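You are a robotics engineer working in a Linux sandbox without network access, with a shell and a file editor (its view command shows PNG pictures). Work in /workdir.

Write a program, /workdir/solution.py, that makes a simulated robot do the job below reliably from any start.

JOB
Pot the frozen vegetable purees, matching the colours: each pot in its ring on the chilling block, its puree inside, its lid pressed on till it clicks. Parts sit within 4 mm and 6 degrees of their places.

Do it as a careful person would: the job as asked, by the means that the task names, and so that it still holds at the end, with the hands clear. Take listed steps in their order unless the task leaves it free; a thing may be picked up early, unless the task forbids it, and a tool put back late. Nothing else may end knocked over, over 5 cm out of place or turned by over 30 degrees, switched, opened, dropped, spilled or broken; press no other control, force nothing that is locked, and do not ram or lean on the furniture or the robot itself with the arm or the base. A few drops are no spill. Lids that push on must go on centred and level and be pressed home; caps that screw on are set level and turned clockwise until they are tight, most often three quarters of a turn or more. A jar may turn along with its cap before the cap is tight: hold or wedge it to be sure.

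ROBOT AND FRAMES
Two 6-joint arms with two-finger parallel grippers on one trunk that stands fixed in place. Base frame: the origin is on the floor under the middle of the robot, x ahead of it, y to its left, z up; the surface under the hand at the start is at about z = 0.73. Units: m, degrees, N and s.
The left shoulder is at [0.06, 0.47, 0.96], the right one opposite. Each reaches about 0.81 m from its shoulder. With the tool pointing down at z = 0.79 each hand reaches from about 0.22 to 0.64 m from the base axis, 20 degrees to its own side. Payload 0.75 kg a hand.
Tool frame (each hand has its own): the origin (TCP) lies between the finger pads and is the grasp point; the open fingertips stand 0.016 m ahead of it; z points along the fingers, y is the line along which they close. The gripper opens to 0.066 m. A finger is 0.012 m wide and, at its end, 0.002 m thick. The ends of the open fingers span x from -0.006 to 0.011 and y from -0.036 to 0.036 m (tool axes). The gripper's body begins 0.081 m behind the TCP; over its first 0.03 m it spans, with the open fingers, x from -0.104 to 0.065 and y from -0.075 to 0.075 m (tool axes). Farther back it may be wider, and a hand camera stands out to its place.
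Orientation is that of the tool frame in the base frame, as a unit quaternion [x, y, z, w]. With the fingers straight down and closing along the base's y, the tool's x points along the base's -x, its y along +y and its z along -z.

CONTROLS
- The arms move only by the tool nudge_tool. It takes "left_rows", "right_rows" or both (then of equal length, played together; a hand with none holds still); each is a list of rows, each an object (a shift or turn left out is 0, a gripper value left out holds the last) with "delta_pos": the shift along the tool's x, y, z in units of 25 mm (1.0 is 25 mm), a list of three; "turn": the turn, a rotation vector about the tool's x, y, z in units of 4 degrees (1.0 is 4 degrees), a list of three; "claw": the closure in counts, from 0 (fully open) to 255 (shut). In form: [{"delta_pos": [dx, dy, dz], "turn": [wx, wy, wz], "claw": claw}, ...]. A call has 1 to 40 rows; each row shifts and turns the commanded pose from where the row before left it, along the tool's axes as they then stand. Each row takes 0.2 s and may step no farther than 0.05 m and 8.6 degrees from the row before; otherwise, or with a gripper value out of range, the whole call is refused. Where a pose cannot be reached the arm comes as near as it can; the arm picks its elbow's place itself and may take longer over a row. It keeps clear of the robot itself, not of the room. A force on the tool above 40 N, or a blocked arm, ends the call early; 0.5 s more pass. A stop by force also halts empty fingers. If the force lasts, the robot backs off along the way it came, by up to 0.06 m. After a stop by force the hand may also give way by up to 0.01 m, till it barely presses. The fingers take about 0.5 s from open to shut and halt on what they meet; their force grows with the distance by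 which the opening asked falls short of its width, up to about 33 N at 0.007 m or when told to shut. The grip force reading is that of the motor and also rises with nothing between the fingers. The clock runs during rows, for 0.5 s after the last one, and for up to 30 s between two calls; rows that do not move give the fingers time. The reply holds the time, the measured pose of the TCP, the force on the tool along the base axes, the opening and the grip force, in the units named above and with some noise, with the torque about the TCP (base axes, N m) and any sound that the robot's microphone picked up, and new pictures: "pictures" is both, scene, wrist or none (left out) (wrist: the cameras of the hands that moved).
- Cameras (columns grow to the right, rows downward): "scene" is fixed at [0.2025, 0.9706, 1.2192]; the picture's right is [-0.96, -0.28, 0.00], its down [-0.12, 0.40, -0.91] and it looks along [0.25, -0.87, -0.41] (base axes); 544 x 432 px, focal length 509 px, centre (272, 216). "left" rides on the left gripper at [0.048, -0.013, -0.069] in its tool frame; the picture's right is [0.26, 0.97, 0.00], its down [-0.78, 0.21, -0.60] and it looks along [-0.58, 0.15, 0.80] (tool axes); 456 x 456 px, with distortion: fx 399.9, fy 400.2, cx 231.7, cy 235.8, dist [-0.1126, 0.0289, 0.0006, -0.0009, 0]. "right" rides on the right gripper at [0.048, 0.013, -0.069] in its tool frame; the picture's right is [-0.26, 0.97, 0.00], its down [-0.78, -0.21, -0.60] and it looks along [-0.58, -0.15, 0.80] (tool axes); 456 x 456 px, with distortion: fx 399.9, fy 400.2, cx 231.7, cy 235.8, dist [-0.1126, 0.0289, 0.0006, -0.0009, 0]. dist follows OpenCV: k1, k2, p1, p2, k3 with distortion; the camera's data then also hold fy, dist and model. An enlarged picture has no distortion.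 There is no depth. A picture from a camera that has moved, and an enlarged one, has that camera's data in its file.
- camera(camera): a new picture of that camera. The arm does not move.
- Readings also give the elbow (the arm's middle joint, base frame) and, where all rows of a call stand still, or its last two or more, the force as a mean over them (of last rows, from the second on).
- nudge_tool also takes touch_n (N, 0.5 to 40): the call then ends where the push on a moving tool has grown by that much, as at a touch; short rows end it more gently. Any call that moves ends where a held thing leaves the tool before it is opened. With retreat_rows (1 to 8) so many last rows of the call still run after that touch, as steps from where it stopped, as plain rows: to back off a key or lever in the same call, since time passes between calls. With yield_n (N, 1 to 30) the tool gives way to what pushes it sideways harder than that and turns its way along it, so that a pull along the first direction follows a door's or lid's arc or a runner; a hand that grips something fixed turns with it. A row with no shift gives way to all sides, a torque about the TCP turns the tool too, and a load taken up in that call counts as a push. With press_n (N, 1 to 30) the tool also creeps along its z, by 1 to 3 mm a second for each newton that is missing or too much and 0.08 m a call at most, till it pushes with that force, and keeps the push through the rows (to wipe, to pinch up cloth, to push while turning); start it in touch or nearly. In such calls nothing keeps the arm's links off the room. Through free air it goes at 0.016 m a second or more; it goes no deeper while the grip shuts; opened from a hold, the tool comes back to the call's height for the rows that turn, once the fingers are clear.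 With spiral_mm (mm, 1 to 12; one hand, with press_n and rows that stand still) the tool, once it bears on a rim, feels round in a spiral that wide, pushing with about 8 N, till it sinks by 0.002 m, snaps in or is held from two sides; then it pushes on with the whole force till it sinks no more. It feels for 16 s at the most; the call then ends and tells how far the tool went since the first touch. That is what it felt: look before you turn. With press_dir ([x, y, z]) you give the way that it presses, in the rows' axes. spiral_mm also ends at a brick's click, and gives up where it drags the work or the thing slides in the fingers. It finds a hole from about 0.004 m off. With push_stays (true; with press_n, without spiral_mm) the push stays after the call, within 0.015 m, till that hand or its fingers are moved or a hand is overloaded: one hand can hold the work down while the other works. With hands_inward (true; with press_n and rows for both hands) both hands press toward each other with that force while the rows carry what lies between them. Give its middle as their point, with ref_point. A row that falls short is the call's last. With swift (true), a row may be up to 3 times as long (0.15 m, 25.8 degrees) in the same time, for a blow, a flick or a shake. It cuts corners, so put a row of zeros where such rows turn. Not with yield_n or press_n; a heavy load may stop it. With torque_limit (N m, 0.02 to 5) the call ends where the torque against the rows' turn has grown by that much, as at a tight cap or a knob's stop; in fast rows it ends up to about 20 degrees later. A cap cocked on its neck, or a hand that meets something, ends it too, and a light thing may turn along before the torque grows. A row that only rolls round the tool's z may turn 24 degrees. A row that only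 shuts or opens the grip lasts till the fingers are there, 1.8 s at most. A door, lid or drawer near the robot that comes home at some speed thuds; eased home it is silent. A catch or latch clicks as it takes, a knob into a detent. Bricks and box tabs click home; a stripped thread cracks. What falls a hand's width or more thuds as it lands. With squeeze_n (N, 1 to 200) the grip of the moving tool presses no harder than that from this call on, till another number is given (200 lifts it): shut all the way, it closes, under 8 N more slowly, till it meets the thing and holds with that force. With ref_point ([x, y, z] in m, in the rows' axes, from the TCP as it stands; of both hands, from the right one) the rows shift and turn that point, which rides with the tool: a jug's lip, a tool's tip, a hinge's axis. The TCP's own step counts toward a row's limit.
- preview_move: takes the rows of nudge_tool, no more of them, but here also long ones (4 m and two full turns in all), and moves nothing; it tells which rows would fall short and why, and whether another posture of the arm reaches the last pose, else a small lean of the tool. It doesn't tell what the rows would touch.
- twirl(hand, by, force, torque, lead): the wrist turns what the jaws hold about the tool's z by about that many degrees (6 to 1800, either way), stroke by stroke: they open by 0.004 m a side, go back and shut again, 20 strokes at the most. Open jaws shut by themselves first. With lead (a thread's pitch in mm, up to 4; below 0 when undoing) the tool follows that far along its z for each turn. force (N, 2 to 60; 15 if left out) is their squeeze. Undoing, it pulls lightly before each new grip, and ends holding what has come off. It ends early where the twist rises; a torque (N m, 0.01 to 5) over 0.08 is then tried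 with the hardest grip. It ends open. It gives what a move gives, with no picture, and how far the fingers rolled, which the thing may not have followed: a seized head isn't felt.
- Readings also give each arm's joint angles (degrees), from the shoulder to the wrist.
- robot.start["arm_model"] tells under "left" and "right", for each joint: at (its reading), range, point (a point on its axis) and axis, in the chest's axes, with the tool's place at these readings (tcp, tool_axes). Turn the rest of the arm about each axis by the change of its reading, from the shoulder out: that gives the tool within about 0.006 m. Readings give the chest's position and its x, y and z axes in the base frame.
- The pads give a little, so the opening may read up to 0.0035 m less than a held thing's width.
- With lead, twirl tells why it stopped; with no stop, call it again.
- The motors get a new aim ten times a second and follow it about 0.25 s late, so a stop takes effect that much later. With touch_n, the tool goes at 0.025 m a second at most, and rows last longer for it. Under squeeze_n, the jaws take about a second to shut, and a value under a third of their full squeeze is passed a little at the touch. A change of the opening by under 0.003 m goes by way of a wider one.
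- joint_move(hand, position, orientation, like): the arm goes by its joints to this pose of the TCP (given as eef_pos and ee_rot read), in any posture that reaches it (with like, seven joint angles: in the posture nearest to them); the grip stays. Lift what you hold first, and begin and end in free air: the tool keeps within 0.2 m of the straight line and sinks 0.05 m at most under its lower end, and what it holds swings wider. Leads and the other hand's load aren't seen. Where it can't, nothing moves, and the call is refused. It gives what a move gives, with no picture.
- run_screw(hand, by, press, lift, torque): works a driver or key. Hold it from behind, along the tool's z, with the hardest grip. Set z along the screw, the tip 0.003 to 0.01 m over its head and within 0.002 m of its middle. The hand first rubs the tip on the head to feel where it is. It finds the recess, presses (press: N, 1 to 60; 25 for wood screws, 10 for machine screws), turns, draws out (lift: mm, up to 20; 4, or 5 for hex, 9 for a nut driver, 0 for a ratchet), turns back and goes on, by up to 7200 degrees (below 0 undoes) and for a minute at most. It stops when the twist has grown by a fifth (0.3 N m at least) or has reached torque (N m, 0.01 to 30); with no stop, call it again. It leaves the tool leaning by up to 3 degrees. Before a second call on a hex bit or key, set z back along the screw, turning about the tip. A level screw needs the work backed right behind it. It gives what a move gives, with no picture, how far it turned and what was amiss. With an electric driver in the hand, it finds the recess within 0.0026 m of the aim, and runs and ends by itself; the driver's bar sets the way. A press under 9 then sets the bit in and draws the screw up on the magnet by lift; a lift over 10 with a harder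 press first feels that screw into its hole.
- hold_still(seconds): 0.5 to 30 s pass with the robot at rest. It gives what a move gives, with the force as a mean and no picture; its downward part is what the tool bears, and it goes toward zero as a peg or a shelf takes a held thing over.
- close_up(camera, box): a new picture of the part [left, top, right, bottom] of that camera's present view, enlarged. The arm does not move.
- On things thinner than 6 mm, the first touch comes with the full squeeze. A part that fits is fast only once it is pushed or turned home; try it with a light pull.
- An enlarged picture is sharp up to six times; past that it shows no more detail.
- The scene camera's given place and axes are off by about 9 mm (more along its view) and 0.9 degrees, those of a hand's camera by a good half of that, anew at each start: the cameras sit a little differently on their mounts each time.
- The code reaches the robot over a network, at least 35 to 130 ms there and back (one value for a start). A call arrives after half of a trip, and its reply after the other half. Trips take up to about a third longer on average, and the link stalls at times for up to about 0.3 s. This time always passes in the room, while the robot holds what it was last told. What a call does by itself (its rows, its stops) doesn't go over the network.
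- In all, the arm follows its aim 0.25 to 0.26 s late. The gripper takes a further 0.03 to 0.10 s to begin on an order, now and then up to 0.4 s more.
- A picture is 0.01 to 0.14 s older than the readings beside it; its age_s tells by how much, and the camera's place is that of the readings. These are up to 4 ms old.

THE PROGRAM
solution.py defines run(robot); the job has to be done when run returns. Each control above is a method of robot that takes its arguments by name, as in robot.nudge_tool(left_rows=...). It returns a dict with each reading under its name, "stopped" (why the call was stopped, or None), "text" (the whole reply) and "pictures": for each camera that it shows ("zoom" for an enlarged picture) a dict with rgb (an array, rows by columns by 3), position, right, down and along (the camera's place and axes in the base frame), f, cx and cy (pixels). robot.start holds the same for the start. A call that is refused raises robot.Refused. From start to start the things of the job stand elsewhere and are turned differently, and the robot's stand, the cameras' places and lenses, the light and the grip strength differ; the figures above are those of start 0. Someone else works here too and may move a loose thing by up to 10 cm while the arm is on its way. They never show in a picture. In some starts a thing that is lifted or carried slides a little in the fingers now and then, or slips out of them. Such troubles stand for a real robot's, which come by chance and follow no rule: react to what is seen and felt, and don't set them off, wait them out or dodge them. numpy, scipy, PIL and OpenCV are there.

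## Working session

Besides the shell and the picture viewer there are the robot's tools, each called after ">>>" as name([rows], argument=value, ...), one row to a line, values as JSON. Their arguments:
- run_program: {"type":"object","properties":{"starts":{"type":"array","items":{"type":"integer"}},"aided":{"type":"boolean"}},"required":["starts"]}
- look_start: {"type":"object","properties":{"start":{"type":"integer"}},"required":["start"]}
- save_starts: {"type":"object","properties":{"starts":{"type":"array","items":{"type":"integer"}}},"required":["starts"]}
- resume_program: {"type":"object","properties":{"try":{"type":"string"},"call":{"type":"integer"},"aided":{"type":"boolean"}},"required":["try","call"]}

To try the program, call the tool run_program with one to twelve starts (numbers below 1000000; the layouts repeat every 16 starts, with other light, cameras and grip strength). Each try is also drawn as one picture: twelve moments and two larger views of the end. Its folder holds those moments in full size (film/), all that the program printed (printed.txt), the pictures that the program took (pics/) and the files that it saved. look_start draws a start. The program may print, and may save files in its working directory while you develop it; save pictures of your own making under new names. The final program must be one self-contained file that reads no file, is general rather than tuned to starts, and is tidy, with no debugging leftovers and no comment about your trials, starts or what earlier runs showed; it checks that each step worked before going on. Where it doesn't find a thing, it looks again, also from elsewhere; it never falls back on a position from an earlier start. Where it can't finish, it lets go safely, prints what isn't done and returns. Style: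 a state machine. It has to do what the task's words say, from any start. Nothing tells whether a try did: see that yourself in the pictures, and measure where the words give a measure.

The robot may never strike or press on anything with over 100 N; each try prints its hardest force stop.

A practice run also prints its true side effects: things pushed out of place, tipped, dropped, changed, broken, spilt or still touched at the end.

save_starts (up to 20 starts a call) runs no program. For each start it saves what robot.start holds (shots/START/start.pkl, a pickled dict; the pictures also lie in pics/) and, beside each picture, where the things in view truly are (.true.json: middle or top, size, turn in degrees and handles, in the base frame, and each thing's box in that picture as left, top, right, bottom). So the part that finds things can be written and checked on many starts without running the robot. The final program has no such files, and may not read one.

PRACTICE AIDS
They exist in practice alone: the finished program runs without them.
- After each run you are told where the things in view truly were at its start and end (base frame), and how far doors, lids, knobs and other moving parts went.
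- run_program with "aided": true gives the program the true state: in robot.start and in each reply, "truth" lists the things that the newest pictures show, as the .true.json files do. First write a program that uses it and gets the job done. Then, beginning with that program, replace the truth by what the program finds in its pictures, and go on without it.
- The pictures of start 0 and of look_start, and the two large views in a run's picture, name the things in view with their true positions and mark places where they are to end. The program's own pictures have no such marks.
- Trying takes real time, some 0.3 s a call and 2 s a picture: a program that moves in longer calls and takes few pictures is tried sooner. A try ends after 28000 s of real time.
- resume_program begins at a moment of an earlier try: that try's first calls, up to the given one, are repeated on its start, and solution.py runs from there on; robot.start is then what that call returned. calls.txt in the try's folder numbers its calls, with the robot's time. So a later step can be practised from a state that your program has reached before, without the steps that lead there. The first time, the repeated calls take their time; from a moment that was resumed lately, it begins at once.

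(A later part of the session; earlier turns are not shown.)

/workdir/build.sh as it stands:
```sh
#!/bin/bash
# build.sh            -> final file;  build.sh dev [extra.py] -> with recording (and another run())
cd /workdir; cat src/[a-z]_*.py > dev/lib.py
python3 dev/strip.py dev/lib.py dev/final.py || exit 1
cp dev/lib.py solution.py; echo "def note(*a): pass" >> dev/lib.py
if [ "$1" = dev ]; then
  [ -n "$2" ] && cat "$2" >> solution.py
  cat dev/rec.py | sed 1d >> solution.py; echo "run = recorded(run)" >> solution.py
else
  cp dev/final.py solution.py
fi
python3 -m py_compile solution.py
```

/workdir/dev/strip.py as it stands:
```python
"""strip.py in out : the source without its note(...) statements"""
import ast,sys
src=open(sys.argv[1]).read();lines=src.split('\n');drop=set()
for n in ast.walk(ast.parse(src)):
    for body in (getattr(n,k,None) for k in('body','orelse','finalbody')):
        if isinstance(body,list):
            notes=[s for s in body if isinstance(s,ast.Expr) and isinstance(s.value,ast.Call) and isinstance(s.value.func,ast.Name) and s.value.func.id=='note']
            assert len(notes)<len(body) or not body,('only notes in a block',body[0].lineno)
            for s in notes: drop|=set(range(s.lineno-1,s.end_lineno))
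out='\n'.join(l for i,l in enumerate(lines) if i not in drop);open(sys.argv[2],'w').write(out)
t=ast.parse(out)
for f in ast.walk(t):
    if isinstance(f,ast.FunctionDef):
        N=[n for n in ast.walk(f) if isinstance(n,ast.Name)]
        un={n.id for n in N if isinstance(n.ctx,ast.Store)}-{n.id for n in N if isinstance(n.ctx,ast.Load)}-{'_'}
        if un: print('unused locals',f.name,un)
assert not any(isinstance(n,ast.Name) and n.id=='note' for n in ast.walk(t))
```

```bash
cd /workdir; cat src/g_job.py
```

```text
# ---------------------------------------------------------------- the job

class State(Enum):
    SURVEY = auto()
    CHOOSE = auto()
    SEARCH = auto()
    EXAMINE = auto()
    TURN_OVER = auto()
    APPROACH = auto()
    GRASP = auto()
    CARRY = auto()
    AIM = auto()
    INSERT = auto()
    HOOK = auto()
    PRESS = auto()
    CENTRE = auto()
    SET_ASIDE = auto()
    VERIFY = auto()
    RECOVER = auto()
    FIND_BLOCK = auto()
    INSPECT = auto()
    DONE = auto()


class OutOfReach(Trouble):
    """No hand can get to where it is wanted."""


# Places of the hand for looking over the table: distance from the shoulder and outward bearing in degrees.
SURVEY_STATIONS = ((0.34, 12), (0.58, 7), (0.62, -3), (0.62, -18), (0.62, -38), (0.62, -62), (0.34, -20))
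SEARCH_PLACES = [np.array([x, y, BOARD_Z]) for x in (0.27, 0.43, 0.59, 0.74) for y in np.arange(-0.54, 0.55, 0.18)
                 if card_distance(np.array([x, y, TABLE_Z])) > 0]
CARRY_Z = 0.812    # of a carried part's underside
PUREE_DROP_Z = 0.771  # of a puree's underside when it is let go, with the fingertips well over the pot's rim
LOOK_Z = 0.96      # of the camera for a close look
EXAMINE_Z = 0.90   # and for a very close one
MOST_SETBACKS = 12  # for any one part
SNAGS_PER_HOLD = 2  # after more, the part is set aside and grasped anew
# A puree has 2.9 mm of play in its pot, so the pot must stand near the middle of its ring. How near will do, by round:
CENTRED = (0.0007, 0.0007, 0.0008, 0.0009, 0.0011, 0.0013, 0.004)


class Job:
    """The state machine. Each state's method does one step, checks it, and returns the next state."""

    def __init__(self, robot):
        self.robot = robot
        self.calibration = Calibration()
        self.bench = Bench(self.calibration)
        self.hands = [Hand(robot, side, self.calibration) for side in SHOULDERS]
        self.hand = None    # the one at work; the other is parked
        self.shape, self.colour = None, None  # of the part in work
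        self.move = None
        self.origin = None  # the part in work as it stood
        self.held = None    # the same in tool axes, while the hand holds it
        self.snags = 0      # setbacks since it was taken
        self.clicked = set()  # names of lids
        self.centrings = Counter()
        self.block_misses = 0
        self.setbacks = Counter()
        self.blocked = {}    # name: how many parts were seated when no hand could take it
        self.shunned = defaultdict(list)  # name: poses of the hand at which something went wrong

    @property
    def name(self):
        return name_of(self.shape, self.colour) if self.shape else "survey"

    def run(self):
        state = State.SURVEY
        while state is not State.DONE and sum(self.setbacks.values()) < 8 * MOST_SETBACKS:
            try:
                state = getattr(self, state.name.lower())()
            except (Trouble, self.robot.Refused) as trouble:
                print(f"{self.name}, {state.name.lower()}: {trouble}")
                self.setbacks[self.name] += 1
                state = State.RECOVER
            for hand in self.hands:
                if hand.clicked and self.shape is LID:
                    self.clicked.add(self.name)
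                hand.clicked = False
        self.finish()

    # ---- helpers

    @property
    def seat(self):
        """The part in work as deep in its seat as the hand takes it."""
        return self.bench.goal(self.shape, self.colour, PUREE_DROP_Z if self.shape is PUREE else self.shape.seat_z)

    @property
    def hold(self):
        """The hold that the hand is posed by: a lid is dipped, and a part is set aside as it hangs."""
        if not self.move.to_seat:
            return replace(self.held, axis=self.move.hold.axis)
        return self.held.turned(about_y(-LID_DIP) @ self.held.axis) if self.shape is LID else self.held

    def planner(self):
        return Planner(self.bench, (self.name, name_of(POT, self.colour)), self.shunned[self.name])

    @staticmethod
    def station(hand, distance, azimuth, z=1.06):
        angle = azimuth * DEG * hand.outward
        position = SHOULDERS[hand.side] * [1, 1, 0] + [distance * np.cos(angle), distance * np.sin(angle), z]
        return position, leaning(angle + 20 * DEG * hand.outward, 34 * DEG)

    def use(self, hand):
        """Parks the other hand, if that one was at work."""
        if self.hand not in (None, hand):
            self.hand.travel(self.station(self.hand, *SURVEY_STATIONS[0]))
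        self.hand = hand

    def take_handiest(self, option, hands):
        """Sets the hand to work whose option, a cost and a way of doing something, is best; returns that way."""
        cost, way, hand = min(((*option(hand), hand) for hand in hands), key=lambda o: o[0] + 3 * (o[2] is not self.hand))
        if cost == np.inf:
            raise OutOfReach("no hand can get there")
        self.use(hand)
        return way

    def look(self):
        """A view in which what the hand holds counts as being in the way."""
        view = self.hand.look()
        return view.without([self.held.moved(view.pose).body(0.002)]) if self.held else view

    def observe(self, target, eye_z=LOOK_Z, hands=None, near=None, unlike=()):
        """Takes the handiest camera over a place and returns its view."""
        planner, laden = Planner(self.bench, shunned=[*self.shunned[self.name], *unlike]), self.held is not None
        pose = self.take_handiest(lambda hand: planner.viewpoint(hand, target, eye_z, near, laden),
                                  [self.hand] if laden else hands or self.hands)
        self.hand.travel(pose, None if laden else FULL_OPENING)
        return self.look()

    def check_block(self, view, *hidden):
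        found = self.bench.track_block(view.without(part.body(0.002) for part in hidden))
        view.set_pose(self.calibration.true_pose(view.side, view.reading))
        self.block_misses = 0 if found else self.block_misses + 1
        if not found:
            raise Trouble("the block is not where it was")

    def check_hold(self):
        """Measures how the part sits in the fingers; returns the view."""
        if not self.hand.grips(self.shape):
            raise Trouble("the part has left the fingers")
        view = self.hand.look()
        margin = None if self.shape is PUREE else 8  # a held puree does not show how it leans
        expected = self.held.moved(view.pose)
        sighting = find_part(view, expected, 0.003, margin, least=0.6) or find_part(view, expected, 0.015, margin, least=0.45)
        if sighting is None:
            raise Trouble("the part does not show between the fingers")
        hold = sighting.part.relative_to(view.pose)
        note("  hold", (hold.middle - self.held.middle) * 1000, angle_between(hold.axis, self.held.axis) / DEG, sighting.quality)
        self.held = hold
        return view

    def take_aim(self):
        """Measures the hold and, over the block, the block's place, in one picture."""
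        view = self.check_hold()
        if self.move.to_seat:
            self.check_block(view, self.held.moved(view.pose))

    def pose_over_goal(self, foot_z, beyond=0.0):
        """The hand's pose that has the held part over its goal, or so far beyond it, with its underside at this height."""
        goal = self.bench.goal(self.shape, self.colour, foot_z) if self.move.to_seat else self.move.goal
        rise = 0.0 if self.move.to_seat else foot_z - goal.foot[2]
        position, tool = hand_pose(self.hold, goal, self.move.heading)
        return position + about_z(self.move.heading) @ [beyond, 0, rise], tool

    def lower_to(self, foot_z, beyond=0.0, **limits):
        """Lowers the held part over its goal; returns how far above that height it stays."""
        short = self.hand.lower(self.pose_over_goal(foot_z, beyond), self.held.foot, **limits)
        note("lower", self.hand.miss(self.pose_over_goal(foot_z, beyond), self.held.foot) @ about_z(self.move.heading) * 1000, self.hand.reply[f"{self.hand.side}_force"])
        return short

    def grasp_pose(self, part):
        return hand_pose(self.move.hold, part, self.move.heading)

    def close_on_part(self, pose_for):
        """Finds the part once more from just above, and shuts the fingers on it."""
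        hand, shape, upward = self.hand, self.shape, self.origin.upward
        hand.travel(raised(pose_for(self.origin), 0.06, upward))
        sighting = find_part(hand.look(), self.origin, 0.012)
        if sighting is None:
            raise Trouble("it does not show under the hand")
        note("  hover", (sighting.part.middle - self.origin.middle) * 1000, sighting.quality)
        self.origin = sighting.part
        pose = pose_for(self.origin)
        hand.line_up(raised(pose, shape.height - shape.grip_height + 0.008, upward), 0.002)
        if hand.lower(pose) > 0.004:
            raise Trouble("the fingers met something on the way down")
        note("  down", hand.miss(pose) * 1000, hand.joints / DEG)
        hold = self.origin.relative_to(hand.pose)
        hand.set_fingers(0.0)
        if not hand.grips(shape):
            raise Trouble("the fingers did not close on it")
        self.held, self.snags = replace(hold, middle=hold.middle * [1, 0, 1], axis=unit(hold.axis * [1, 0, 1])), 0

    def let_go(self):
        """Lowers what the hand holds until it rests on something, and opens the fingers."""
        hand = self.hand
        lowest = raised(hand.pose, TABLE_Z - 0.005 - self.held.moved(hand.pose).bottom)
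        for gap in np.r_[hand.miss(lowest)[2] - 0.01:0:-0.01, 0]:
            if hand.lower(raised(lowest, gap), tries=3) > 0.004:
                break
        self.release()

    def release(self):
        self.bench.last_seen[self.name], self.held = self.held.moved(self.hand.pose).middle, None
        self.hand.set_fingers(FULL_OPENING)
        self.hand.glide(raised(self.hand.pose, 0.06))

    # ---- states

    def survey(self):
        """Looks over the table with each hand, finding its camera's mount, the block and the parts."""
        again = self.setbacks["survey"]
        self.calibration.forget()
        for hand in self.hands:
            hand.jump(self.station(hand, *SURVEY_STATIONS[0]))
        self.hand, shots = None, []
        for hand in self.hands:
            self.use(hand)
            pictures = []
            for distance, azimuth in SURVEY_STATIONS:
                hand.travel(self.station(hand, distance - 0.02 * again, azimuth - 5 * again), FULL_OPENING)
                pictures.append(hand.picture())
            hand.mount, support = locate_camera([hand.view(picture) for picture in pictures], hand.given_mount)
            if support < 0.7:
                raise Trouble("the fingers do not show clearly")
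            if not any([self.bench.find_block(hand.view(picture), not self.calibration.block.any()) for picture in pictures]):
                raise Trouble("the block does not show")
            for eye_z, turn in ((1.04, 15), (0.97, 70), (0.92, 25)):
                middle = on_block(self.calibration.block, np.zeros(3))
                near = inverse(hand.side, (middle, leaning(bearing(hand.side, middle) + turn * DEG * hand.outward, 0.7)))
                hand.travel(Planner(self.bench).viewpoint(hand, middle, eye_z, near)[1])
                pictures.append(hand.picture())
                if not self.bench.find_block(hand.view(pictures[-1]), anew=False):
                    self.check_block(hand.view(pictures[-1]))
            shots += [(hand, picture) for picture in pictures]
        views = [hand.view(picture) for hand, picture in shots]
        self.bench.read_rings(views)
        self.bench.update(views)
        note("survey", self.calibration.block, len(self.bench.loose))
        return State.CHOOSE

    def choose(self):
        """Picks the next part in the card's order: the pots, then the purees, then the lids."""
        for (stage, self.shape), self.colour in product(enumerate(SHAPES), COLOURS):
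            ready = stage == 0 or name_of(SHAPES[stage - 1], self.colour) in self.bench.seated
            waits = self.blocked.get(self.name) == len(self.bench.seated) or self.setbacks[self.name] >= MOST_SETBACKS
            if ready and not waits and self.name not in self.bench.seated:
                if self.name not in self.bench.loose:
                    return State.SEARCH
                return State.EXAMINE if self.bench.loose[self.name].fallen else State.APPROACH
        return State.INSPECT

    def search(self):
        """Looks for a missing part: in its seat if it was near there, where it was last seen, and all over the table."""
        last = self.bench.last_seen.get(self.name)
        if last is not None and flat_distance(last, self.seat.middle) < 0.08:
            view = self.look_at_seat(self.shape)
            if self.bench.confirm(view, self.shape, self.colour):
                return State.VERIFY
            if self.bench.find_askew(view, self.shape, self.colour):
                return State.APPROACH
        height = 1.05 - 0.03 * (self.setbacks[self.name] % 3)
        looks = [] if last is None else [(np.r_[last[:2], BOARD_Z], eye_z) for eye_z in (height, LOOK_Z)]
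        places = list(SEARCH_PLACES)
        while places:
            anchor = self.hand.pose[0] if not looks else looks[-1][0] if last is None else (looks[-1][0] + 2 * last) / 3
            looks.append((places.pop(int(np.argmin([flat_distance(place, anchor) for place in places]))), height))
        taken = []
        for place, eye_z in looks:
            with suppress(OutOfReach):
                view = self.observe(place, eye_z, unlike=taken[-1:])
                if self.name in self.bench.update([view]) or self.bench.find_stray(view, self.shape, self.colour):
                    return State.EXAMINE
                taken.append(self.hand.pose)
        self.setbacks[self.name] += MOST_SETBACKS // 2
        raise Trouble("it is nowhere to be seen")

    def examine(self):
        """Looks very closely at a part that has strayed, till it is clear how it lies and which end is which."""
        part, lead, taken = self.bench.loose.pop(self.name), np.zeros(3), []
        for place in part.face + np.outer((0, 0.025, -0.025, 0), part.axis * [1, 1, 0]):
            with suppress(OutOfReach):
                view = self.observe(place, EXAMINE_Z, unlike=2 * taken)
                taken.append(self.hand.pose)
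                if sighting := find_fallen(view, part, self.bench.ground_at(part.middle)):
                    part = sighting.part.settled()
                    lead += part.axis * way_round(self.hand.close_up(view, part.body(0.006)), part)
                    note("  lead", lead, part.axis, sighting.quality)
            if abs(lead @ part.axis) > 15:
                break
        self.origin = replace(part, axis=-part.axis) if lead @ part.axis < 0 else part
        self.bench.note(self.origin)
        note("examined", self.origin.name, self.origin.middle, self.origin.axis)
        return State.TURN_OVER if self.origin.fallen and lead.any() else State.APPROACH

    def turn_over(self):
        """Takes a fallen part and sets it down upright or, if one turn of the hand cannot do that, ready for another."""
        planner, self.move = Planner(self.bench, (self.name,), self.shunned[self.name]), None
        tool = self.take_handiest(lambda hand: planner.pickup(hand, self.origin), self.hands)
        self.close_on_part(lambda part: (part.pinch - tool @ PAD, tool))
        del self.bench.loose[self.name]
        hand = self.hand
        pose = planner.landing(hand, self.hands, self.held)
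        if pose is None:
            raise Trouble("there is no room to turn it over")
        note("turn", hand.side, "lean", angle_between(tool[:, 2], -UP) / DEG, angle_between(pose[1][:, 2], -UP) / DEG, "cost", 0, self.held.moved(pose).middle, "tilt", self.held.moved(pose).tilt / DEG, inverse(hand.side, pose) / DEG)
        hand.glide(raised(hand.pose, 0.12))
        hand.travel(raised(pose, 0.12))
        hand.glide(raised(pose, 0.02))
        if not hand.grips(self.shape):
            raise Trouble("the part has left the fingers")
        self.let_go()
        self.setbacks[self.name] += 1
        self.shunned[self.name].append(pose)
        return State.SEARCH

    def approach(self):
        """Looks closely at the part and its neighbours, and plans its move by what shows."""
        part = self.bench.loose[self.name]
        idea = self.planner().sketch(self.hands, part, self.seat)
        if idea.cost < np.inf:
            view = self.observe(part.face, hands=[idea.hand], near=idea.hand.joints_for(hand_pose(idea.hold, part, idea.heading)))
        else:
            view = self.observe(part.face)
        if self.name not in self.bench.update([view]) and not self.bench.refind(view, part, 0.015):
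            del self.bench.loose[self.name]
            raise Trouble("it is not where it was")
        self.origin, planner = self.bench.loose[self.name], self.planner()
        if self.origin.fallen:
            raise Trouble("it has fallen over")
        self.move = planner.plan(self.hand, self.hands, self.origin, self.seat)
        if self.move.cost < np.inf:
            note("plan", self.name, self.origin.middle, (self.origin.middle - part.middle) * 1000, "tilt", self.origin.tilt / DEG, self.hand.side, self.move.cost,
                 "lean", angle_between(self.move.hold.axis, -UP) / DEG, self.move.heading / DEG, self.move.to_seat or self.move.goal.middle)
            return State.GRASP
        if planner.sketch([hand for hand in self.hands if hand is not self.hand], self.origin, self.seat).cost < np.inf:
            raise Trouble("this hand cannot take it")
        self.blocked[self.name] = len(self.bench.seated)
        note("!!! blocked", self.name, self.origin.middle, self.origin.axis)
        return State.CHOOSE

    def grasp(self):
        """Takes the part and lifts it."""
        self.close_on_part(self.grasp_pose)
        del self.bench.loose[self.name]
        self.hand.glide(raised(self.hand.pose, max(CARRY_Z - self.origin.foot[2], 0.03)))
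        self.check_hold()
        return State.CARRY

    def carry(self):
        """Takes the part over its goal; after a setback, by way of a fresh look at its seat."""
        if self.move.to_seat:
            if self.setbacks[self.name]:
                self.look_at_seat(self.shape)
            self.move.goal = self.seat
        cost, self.move.heading = self.planner().best_heading(self.hand, self.hold, self.move.goal)
        if cost == np.inf:
            self.snags = max(self.snags, SNAGS_PER_HOLD)
            raise Trouble("it cannot be set down as it is held")
        self.hand.travel(self.pose_over_goal(CARRY_Z))
        return State.AIM

    def aim(self):
        """Lines the part up just over its goal, by fresh pictures."""
        to_seat = self.move.to_seat
        entry_z = self.shape.entry_z if to_seat else self.move.goal.foot[2]
        beyond = -LID_SHORT if to_seat and self.shape is LID else 0.0
        self.calibration.loosen_block(0.0006)
        self.take_aim()
        self.hand.glide(self.pose_over_goal(entry_z + 0.012, beyond))
        self.take_aim()
        self.hand.line_up(self.pose_over_goal(entry_z + 0.004, beyond), 0.0012 if to_seat else 0.003, self.held.foot)
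        note("lined", self.hand.miss(self.pose_over_goal(entry_z + 0.004, beyond), self.held.foot) * 1000, self.hand.joints / DEG)
        return State.SET_ASIDE if not to_seat else State.HOOK if self.shape is LID else State.INSERT

    def insert(self):
        """Lowers a pot into its ring, or a puree into its pot's mouth, and lets go."""
        shape = self.shape
        release_z = shape.seat_z
        if shape is PUREE:
            grip_height = (FINGER_CORNER - self.held.foot) @ self.held.axis
            release_z = PUREE_DROP_Z + np.clip(shape.grip_height - grip_height, -0.002, 0.006)
        if self.lower_to(shape.entry_z - 0.007) > 0.0045 or self.lower_to(release_z) > 0.0045:
            raise Trouble("it does not go down all the way")
        self.release()
        return State.VERIFY

    def hook(self):
        """Hooks a lid's low edge over the rim and slips it on, as far as the pot can give way in its ring, and lets go."""
        play = RING_INNER - POT.radius - self.bench.off_centre(self.seat) @ about_z(self.move.heading)[:, 0]
        self.calibration.loosen_block(0.001)
        self.lower_to(RIM_Z - 0.004, -LID_SHORT, tries=2)
        if self.lower_to(RIM_Z - 0.009, play + 0.0005, tries=6, step=0.005) > 0.005:
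            raise Trouble("it does not slip over the rim")
        self.hand.ease_off()
        self.release()
        return State.VERIFY

    def press(self):
        """Presses a lid that sits level on its pot with the shut fingertips, until it clicks."""
        planner = self.planner()
        pose = self.take_handiest(lambda hand: planner.pressing(hand, self.origin), self.hands)
        self.hand.travel(raised(pose, 0.03), opening=0.0)
        self.hand.line_up(raised(pose, 0.008), 0.002)
        self.hand.lower(raised(pose, 0.002), tries=2)
        self.calibration.loosen_block(0.001)
        note("  touch", self.hand.miss(pose) * 1000)
        self.hand.push((17, 27))
        if not self.hand.clicked:
            raise Trouble("it did not click")
        return State.VERIFY

    def centre(self):
        """Takes a closed pot by its lid and, without lifting it, slides it to the middle of its ring."""
        self.centrings[self.name] += 1
        planner = self.planner()
        self.move = self.take_handiest(lambda hand: ((move := planner.leg(hand, self.origin, self.origin)).cost, move), self.hands)
        self.close_on_part(self.grasp_pose)
        try:
            self.take_aim()
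            for step in range(12):
                miss = self.bench.off_centre(self.held.moved(self.hand.pose))
                note("  centre", miss * 1000)
                if np.linalg.norm(miss) < 0.0003 + 0.00003 * step:
                    break
                self.hand.inch(miss)
        finally:
            self.release()
        return State.VERIFY

    def set_aside(self):
        if self.lower_to(self.move.goal.foot[2]) > 0.015:
            raise Trouble("it does not go down all the way")
        self.bench.note(self.move.goal)
        self.release()
        return State.CHOOSE

    def look_at_seat(self, shape):
        """Looks at a seat, and measures the block and any open pot there."""
        seat = self.bench.goal(shape, self.colour, shape.seat_z)
        view = self.observe(seat.top)
        self.check_block(view, seat)
        if self.held and shape is not POT and not self.bench.measure_pot(view, self.colour):
            raise Trouble("its pot does not show")
        return view

    def verify(self):
        """Checks by a slanting look, or by two, that the part sits where it belongs."""
        for _ in range(2):
            view = self.look_at_seat(self.shape)
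            self.origin = self.bench.confirm(view, self.shape, self.colour)
            if self.origin is None:
                self.shunned[self.name].append(self.hand.pose)
            elif self.shape is LID and self.name not in self.clicked:
                return State.PRESS
            else:
                self.bench.seat(self.origin)
                off_centre = np.linalg.norm(self.bench.off_centre(self.origin))
                return State.CENTRE if self.shape is LID and off_centre > CENTRED[self.centrings[self.name]] else State.CHOOSE
        if self.name not in self.clicked:
            self.bench.find_askew(view, self.shape, self.colour)
        raise Trouble("it does not sit in its place")

    def recover(self):
        """Gets the hand out of the work and decides how to go on."""
        if self.shape is None:
            return State.SURVEY if self.setbacks["survey"] < 5 else State.DONE
        hand, self.snags = self.hand, self.snags + 1
        self.shunned[self.name].append(hand.pose)
        if self.held is not None and not hand.grips(self.shape):
            self.held, self.bench.last_seen[self.name] = None, hand.pose[0]
        if self.held is not None and (self.move is None or self.snags > 2 * SNAGS_PER_HOLD + 1):
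            self.let_go()
        hand.glide(raised(hand.pose, max(0.86 - hand.pose[0][2], 0.01)), opening=None if self.held else FULL_OPENING)
        hand.jump(raised(hand.pose, 0.01))
        if self.block_misses > 1:
            return State.FIND_BLOCK
        if self.held is None:
            is_closed = self.name in self.bench.seated and self.setbacks[self.name] < MOST_SETBACKS
            return State.VERIFY if is_closed else State.CHOOSE
        if self.snags > SNAGS_PER_HOLD:
            self.move.to_seat = False
            self.move.goal = self.planner().spot_for(hand, self.hold, self.hands, self.seat) or self.origin
        return State.CARRY

    def find_block(self):
        """Looks for the block from high above, first where it stood and then around that place."""
        middle = on_block(self.calibration.block, np.zeros(3))
        for place in middle + np.vstack([np.zeros(3), circle(0.07, count=5)]):
            with suppress(OutOfReach):
                if self.bench.find_block(self.observe(place, 1.08), anew=True, least=0.4):
                    self.block_misses = 0
                    return State.CARRY if self.held else State.CHOOSE
        raise Trouble("the block does not show")

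    def inspect(self):
        """Looks once more at each lid, and strikes off any that three looks do not show in its place."""
        self.shape, view = LID, None
        for self.colour in COLOURS:
            looks = 0
            while self.name in self.bench.seated and not (view and self.bench.confirm(view, LID, self.colour)):
                if looks == 3:
                    del self.bench.seated[self.name]
                    self.setbacks[self.name] = MOST_SETBACKS
                    break
                view, looks = self.look_at_seat(LID), looks + 1
                self.shunned[self.name].append(self.hand.pose)
        return State.DONE

    def finish(self):
        """Lets go of anything held, parks the hand and tells what is not done."""
        with suppress(Trouble, self.robot.Refused):
            if self.held:
                self.let_go()
        with suppress(Trouble, self.robot.Refused):
            self.use(None)
        undone = [name_of(shape, colour) for shape, colour in product(SHAPES, COLOURS)
                  if name_of(shape, colour) not in self.bench.seated]
        print("Not done: " + ", ".join(undone) if undone else "All six pots are filled and their lids have clicked.")


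def run(robot):
    Job(robot).run()
```

```bash
cd /workdir; ./build.sh dev; tail -5 solution.py; cat dev/rec.py
```

```text
def note(*a):
    f=lambda x:(np.array2string(x,precision=3 if np.abs(x).max(initial=0)<1 else 1,suppress_small=True,max_line_width=200).replace('\n','') if isinstance(x,np.ndarray) else '%.2f'%x if isinstance(x,float) else str(x))
    open('notes.txt','a').write('[%d] '%REC[0].n+' '.join(map(f,a))+'\n')
REC=[]
run = recorded(run)
"""development only: records every call of a try"""
import pickle, traceback, time, glob, os
class Rec:
    def __init__(s,robot):
        s._r=robot;s.start=robot.start;s.Refused=robot.Refused;s.n=-1;s.file=open('log.pkl','wb');s.add('start',{},robot.start)
    def add(s,*e): s.n+=1;pickle.dump(e,s.file);s.file.flush()
    def __getattr__(s,name):
        f=getattr(s._r,name)
        def g(**k):
            try: r=f(**k)
            except s.Refused as e: s.add(name,k,str(e));raise
            s.add(name,k,r);return r
        return g
def plain(job):
    P=lambda p:(p.shape.name,p.middle,p.axis,p.colour);b=job.bench
    return dict(cal=(job.calibration.state,job.calibration.spread),rings=b.rings,last_seen=dict(b.last_seen),
        seated={k:P(p) for k,p in b.seated.items()},loose={k:P(p) for k,p in b.loose.items()},hand=job.hand and job.hand.side,
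        hands={h.side:(h.mount,h.command,h.band_shift.copy(),{k:v for k,v in h.reply.items() if k not in('pictures','truth')}) for h in job.hands})
def restore(robot):
    """the Job as it was at the moment from which this try is resumed"""
    for f in sorted(glob.glob('/workdir/snaps/*.pkl'),reverse=True):
        run=os.path.basename(f)[:-4]
        for n,(t,pos,d) in pickle.load(open(f,'rb')).items():
            if abs(t-robot.start['time'])<2.5 and np.allclose(pos,np.r_[robot.start['left_eef_pos'],robot.start['right_eef_pos']],atol=0.0015): break
        else: continue
        break
    else: raise SystemExit('no snapshot at %r'%({k:robot.start.get(k) for k in ('time','left_eef_pos','right_eef_pos')},))
    note('resumed',run,n);now=robot.start;robot.start=d['start'];job=Job(robot);robot.start=now
    S={s.name:s for s in SHAPES};P=lambda p:Part(S[p[0]],*p[1:]);b=job.bench
    job.calibration.state,job.calibration.spread=d['cal'];b.rings,b.last_seen=d['rings'],d['last_seen']
    b.seated={k:P(p) for k,p in d['seated'].items()};b.loose={k:P(p) for k,p in d['loose'].items()}
    for h in job.hands:
        h.mount,h.command,h.band_shift,h.reply=d['hands'][h.side]
        if h.side==d['hand']: job.hand=h
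    job.survey=lambda:State.CHOOSE
    return job
def keep(job,store,n,start):
    reply=max((h.reply for h in job.hands),key=lambda r:r['time'])
    store[n]=(reply['time'],np.r_[reply['left_eef_pos'],reply['right_eef_pos']],dict(plain(job),start=start))
def recorded(fn):
    def run(robot):
        import builtins
        r=Rec(robot);REC[:]=[r];t=time.time();pr=builtins.print
        builtins.print=lambda *a,**k:note("!!!",*a)
        store={};choose=Job.choose;name=os.path.basename(os.getcwd());start=[robot.start]
        def kept(job):
            keep(job,store,r.n,start[0]);pickle.dump(store,open('/workdir/snaps/%s.pkl'%name,'wb'));return choose(job)
        if robot.start['time']<1: Job.choose=kept
        try: fn(r) if robot.start['time']<1 else restore(r).run()
        except Exception: note('!!! crash',traceback.format_exc());raise
        finally:
            builtins.print=pr
            print(([l for l in open('notes.txt') if '!!!' in l] or [''])[-1].strip(),'| real %.0f s, cpu %.0f s, calls %d'%(time.time()-t,time.process_time(),r.n))
    return run
def note(*a):
    f=lambda x:(np.array2string(x,precision=3 if np.abs(x).max(initial=0)<1 else 1,suppress_small=True,max_line_width=200).replace('\n','') if isinstance(x,np.ndarray) else '%.2f'%x if isinstance(x,float) else str(x))
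    open('notes.txt','a').write('[%d] '%REC[0].n+' '.join(map(f,a))+'\n')
REC=[]
```

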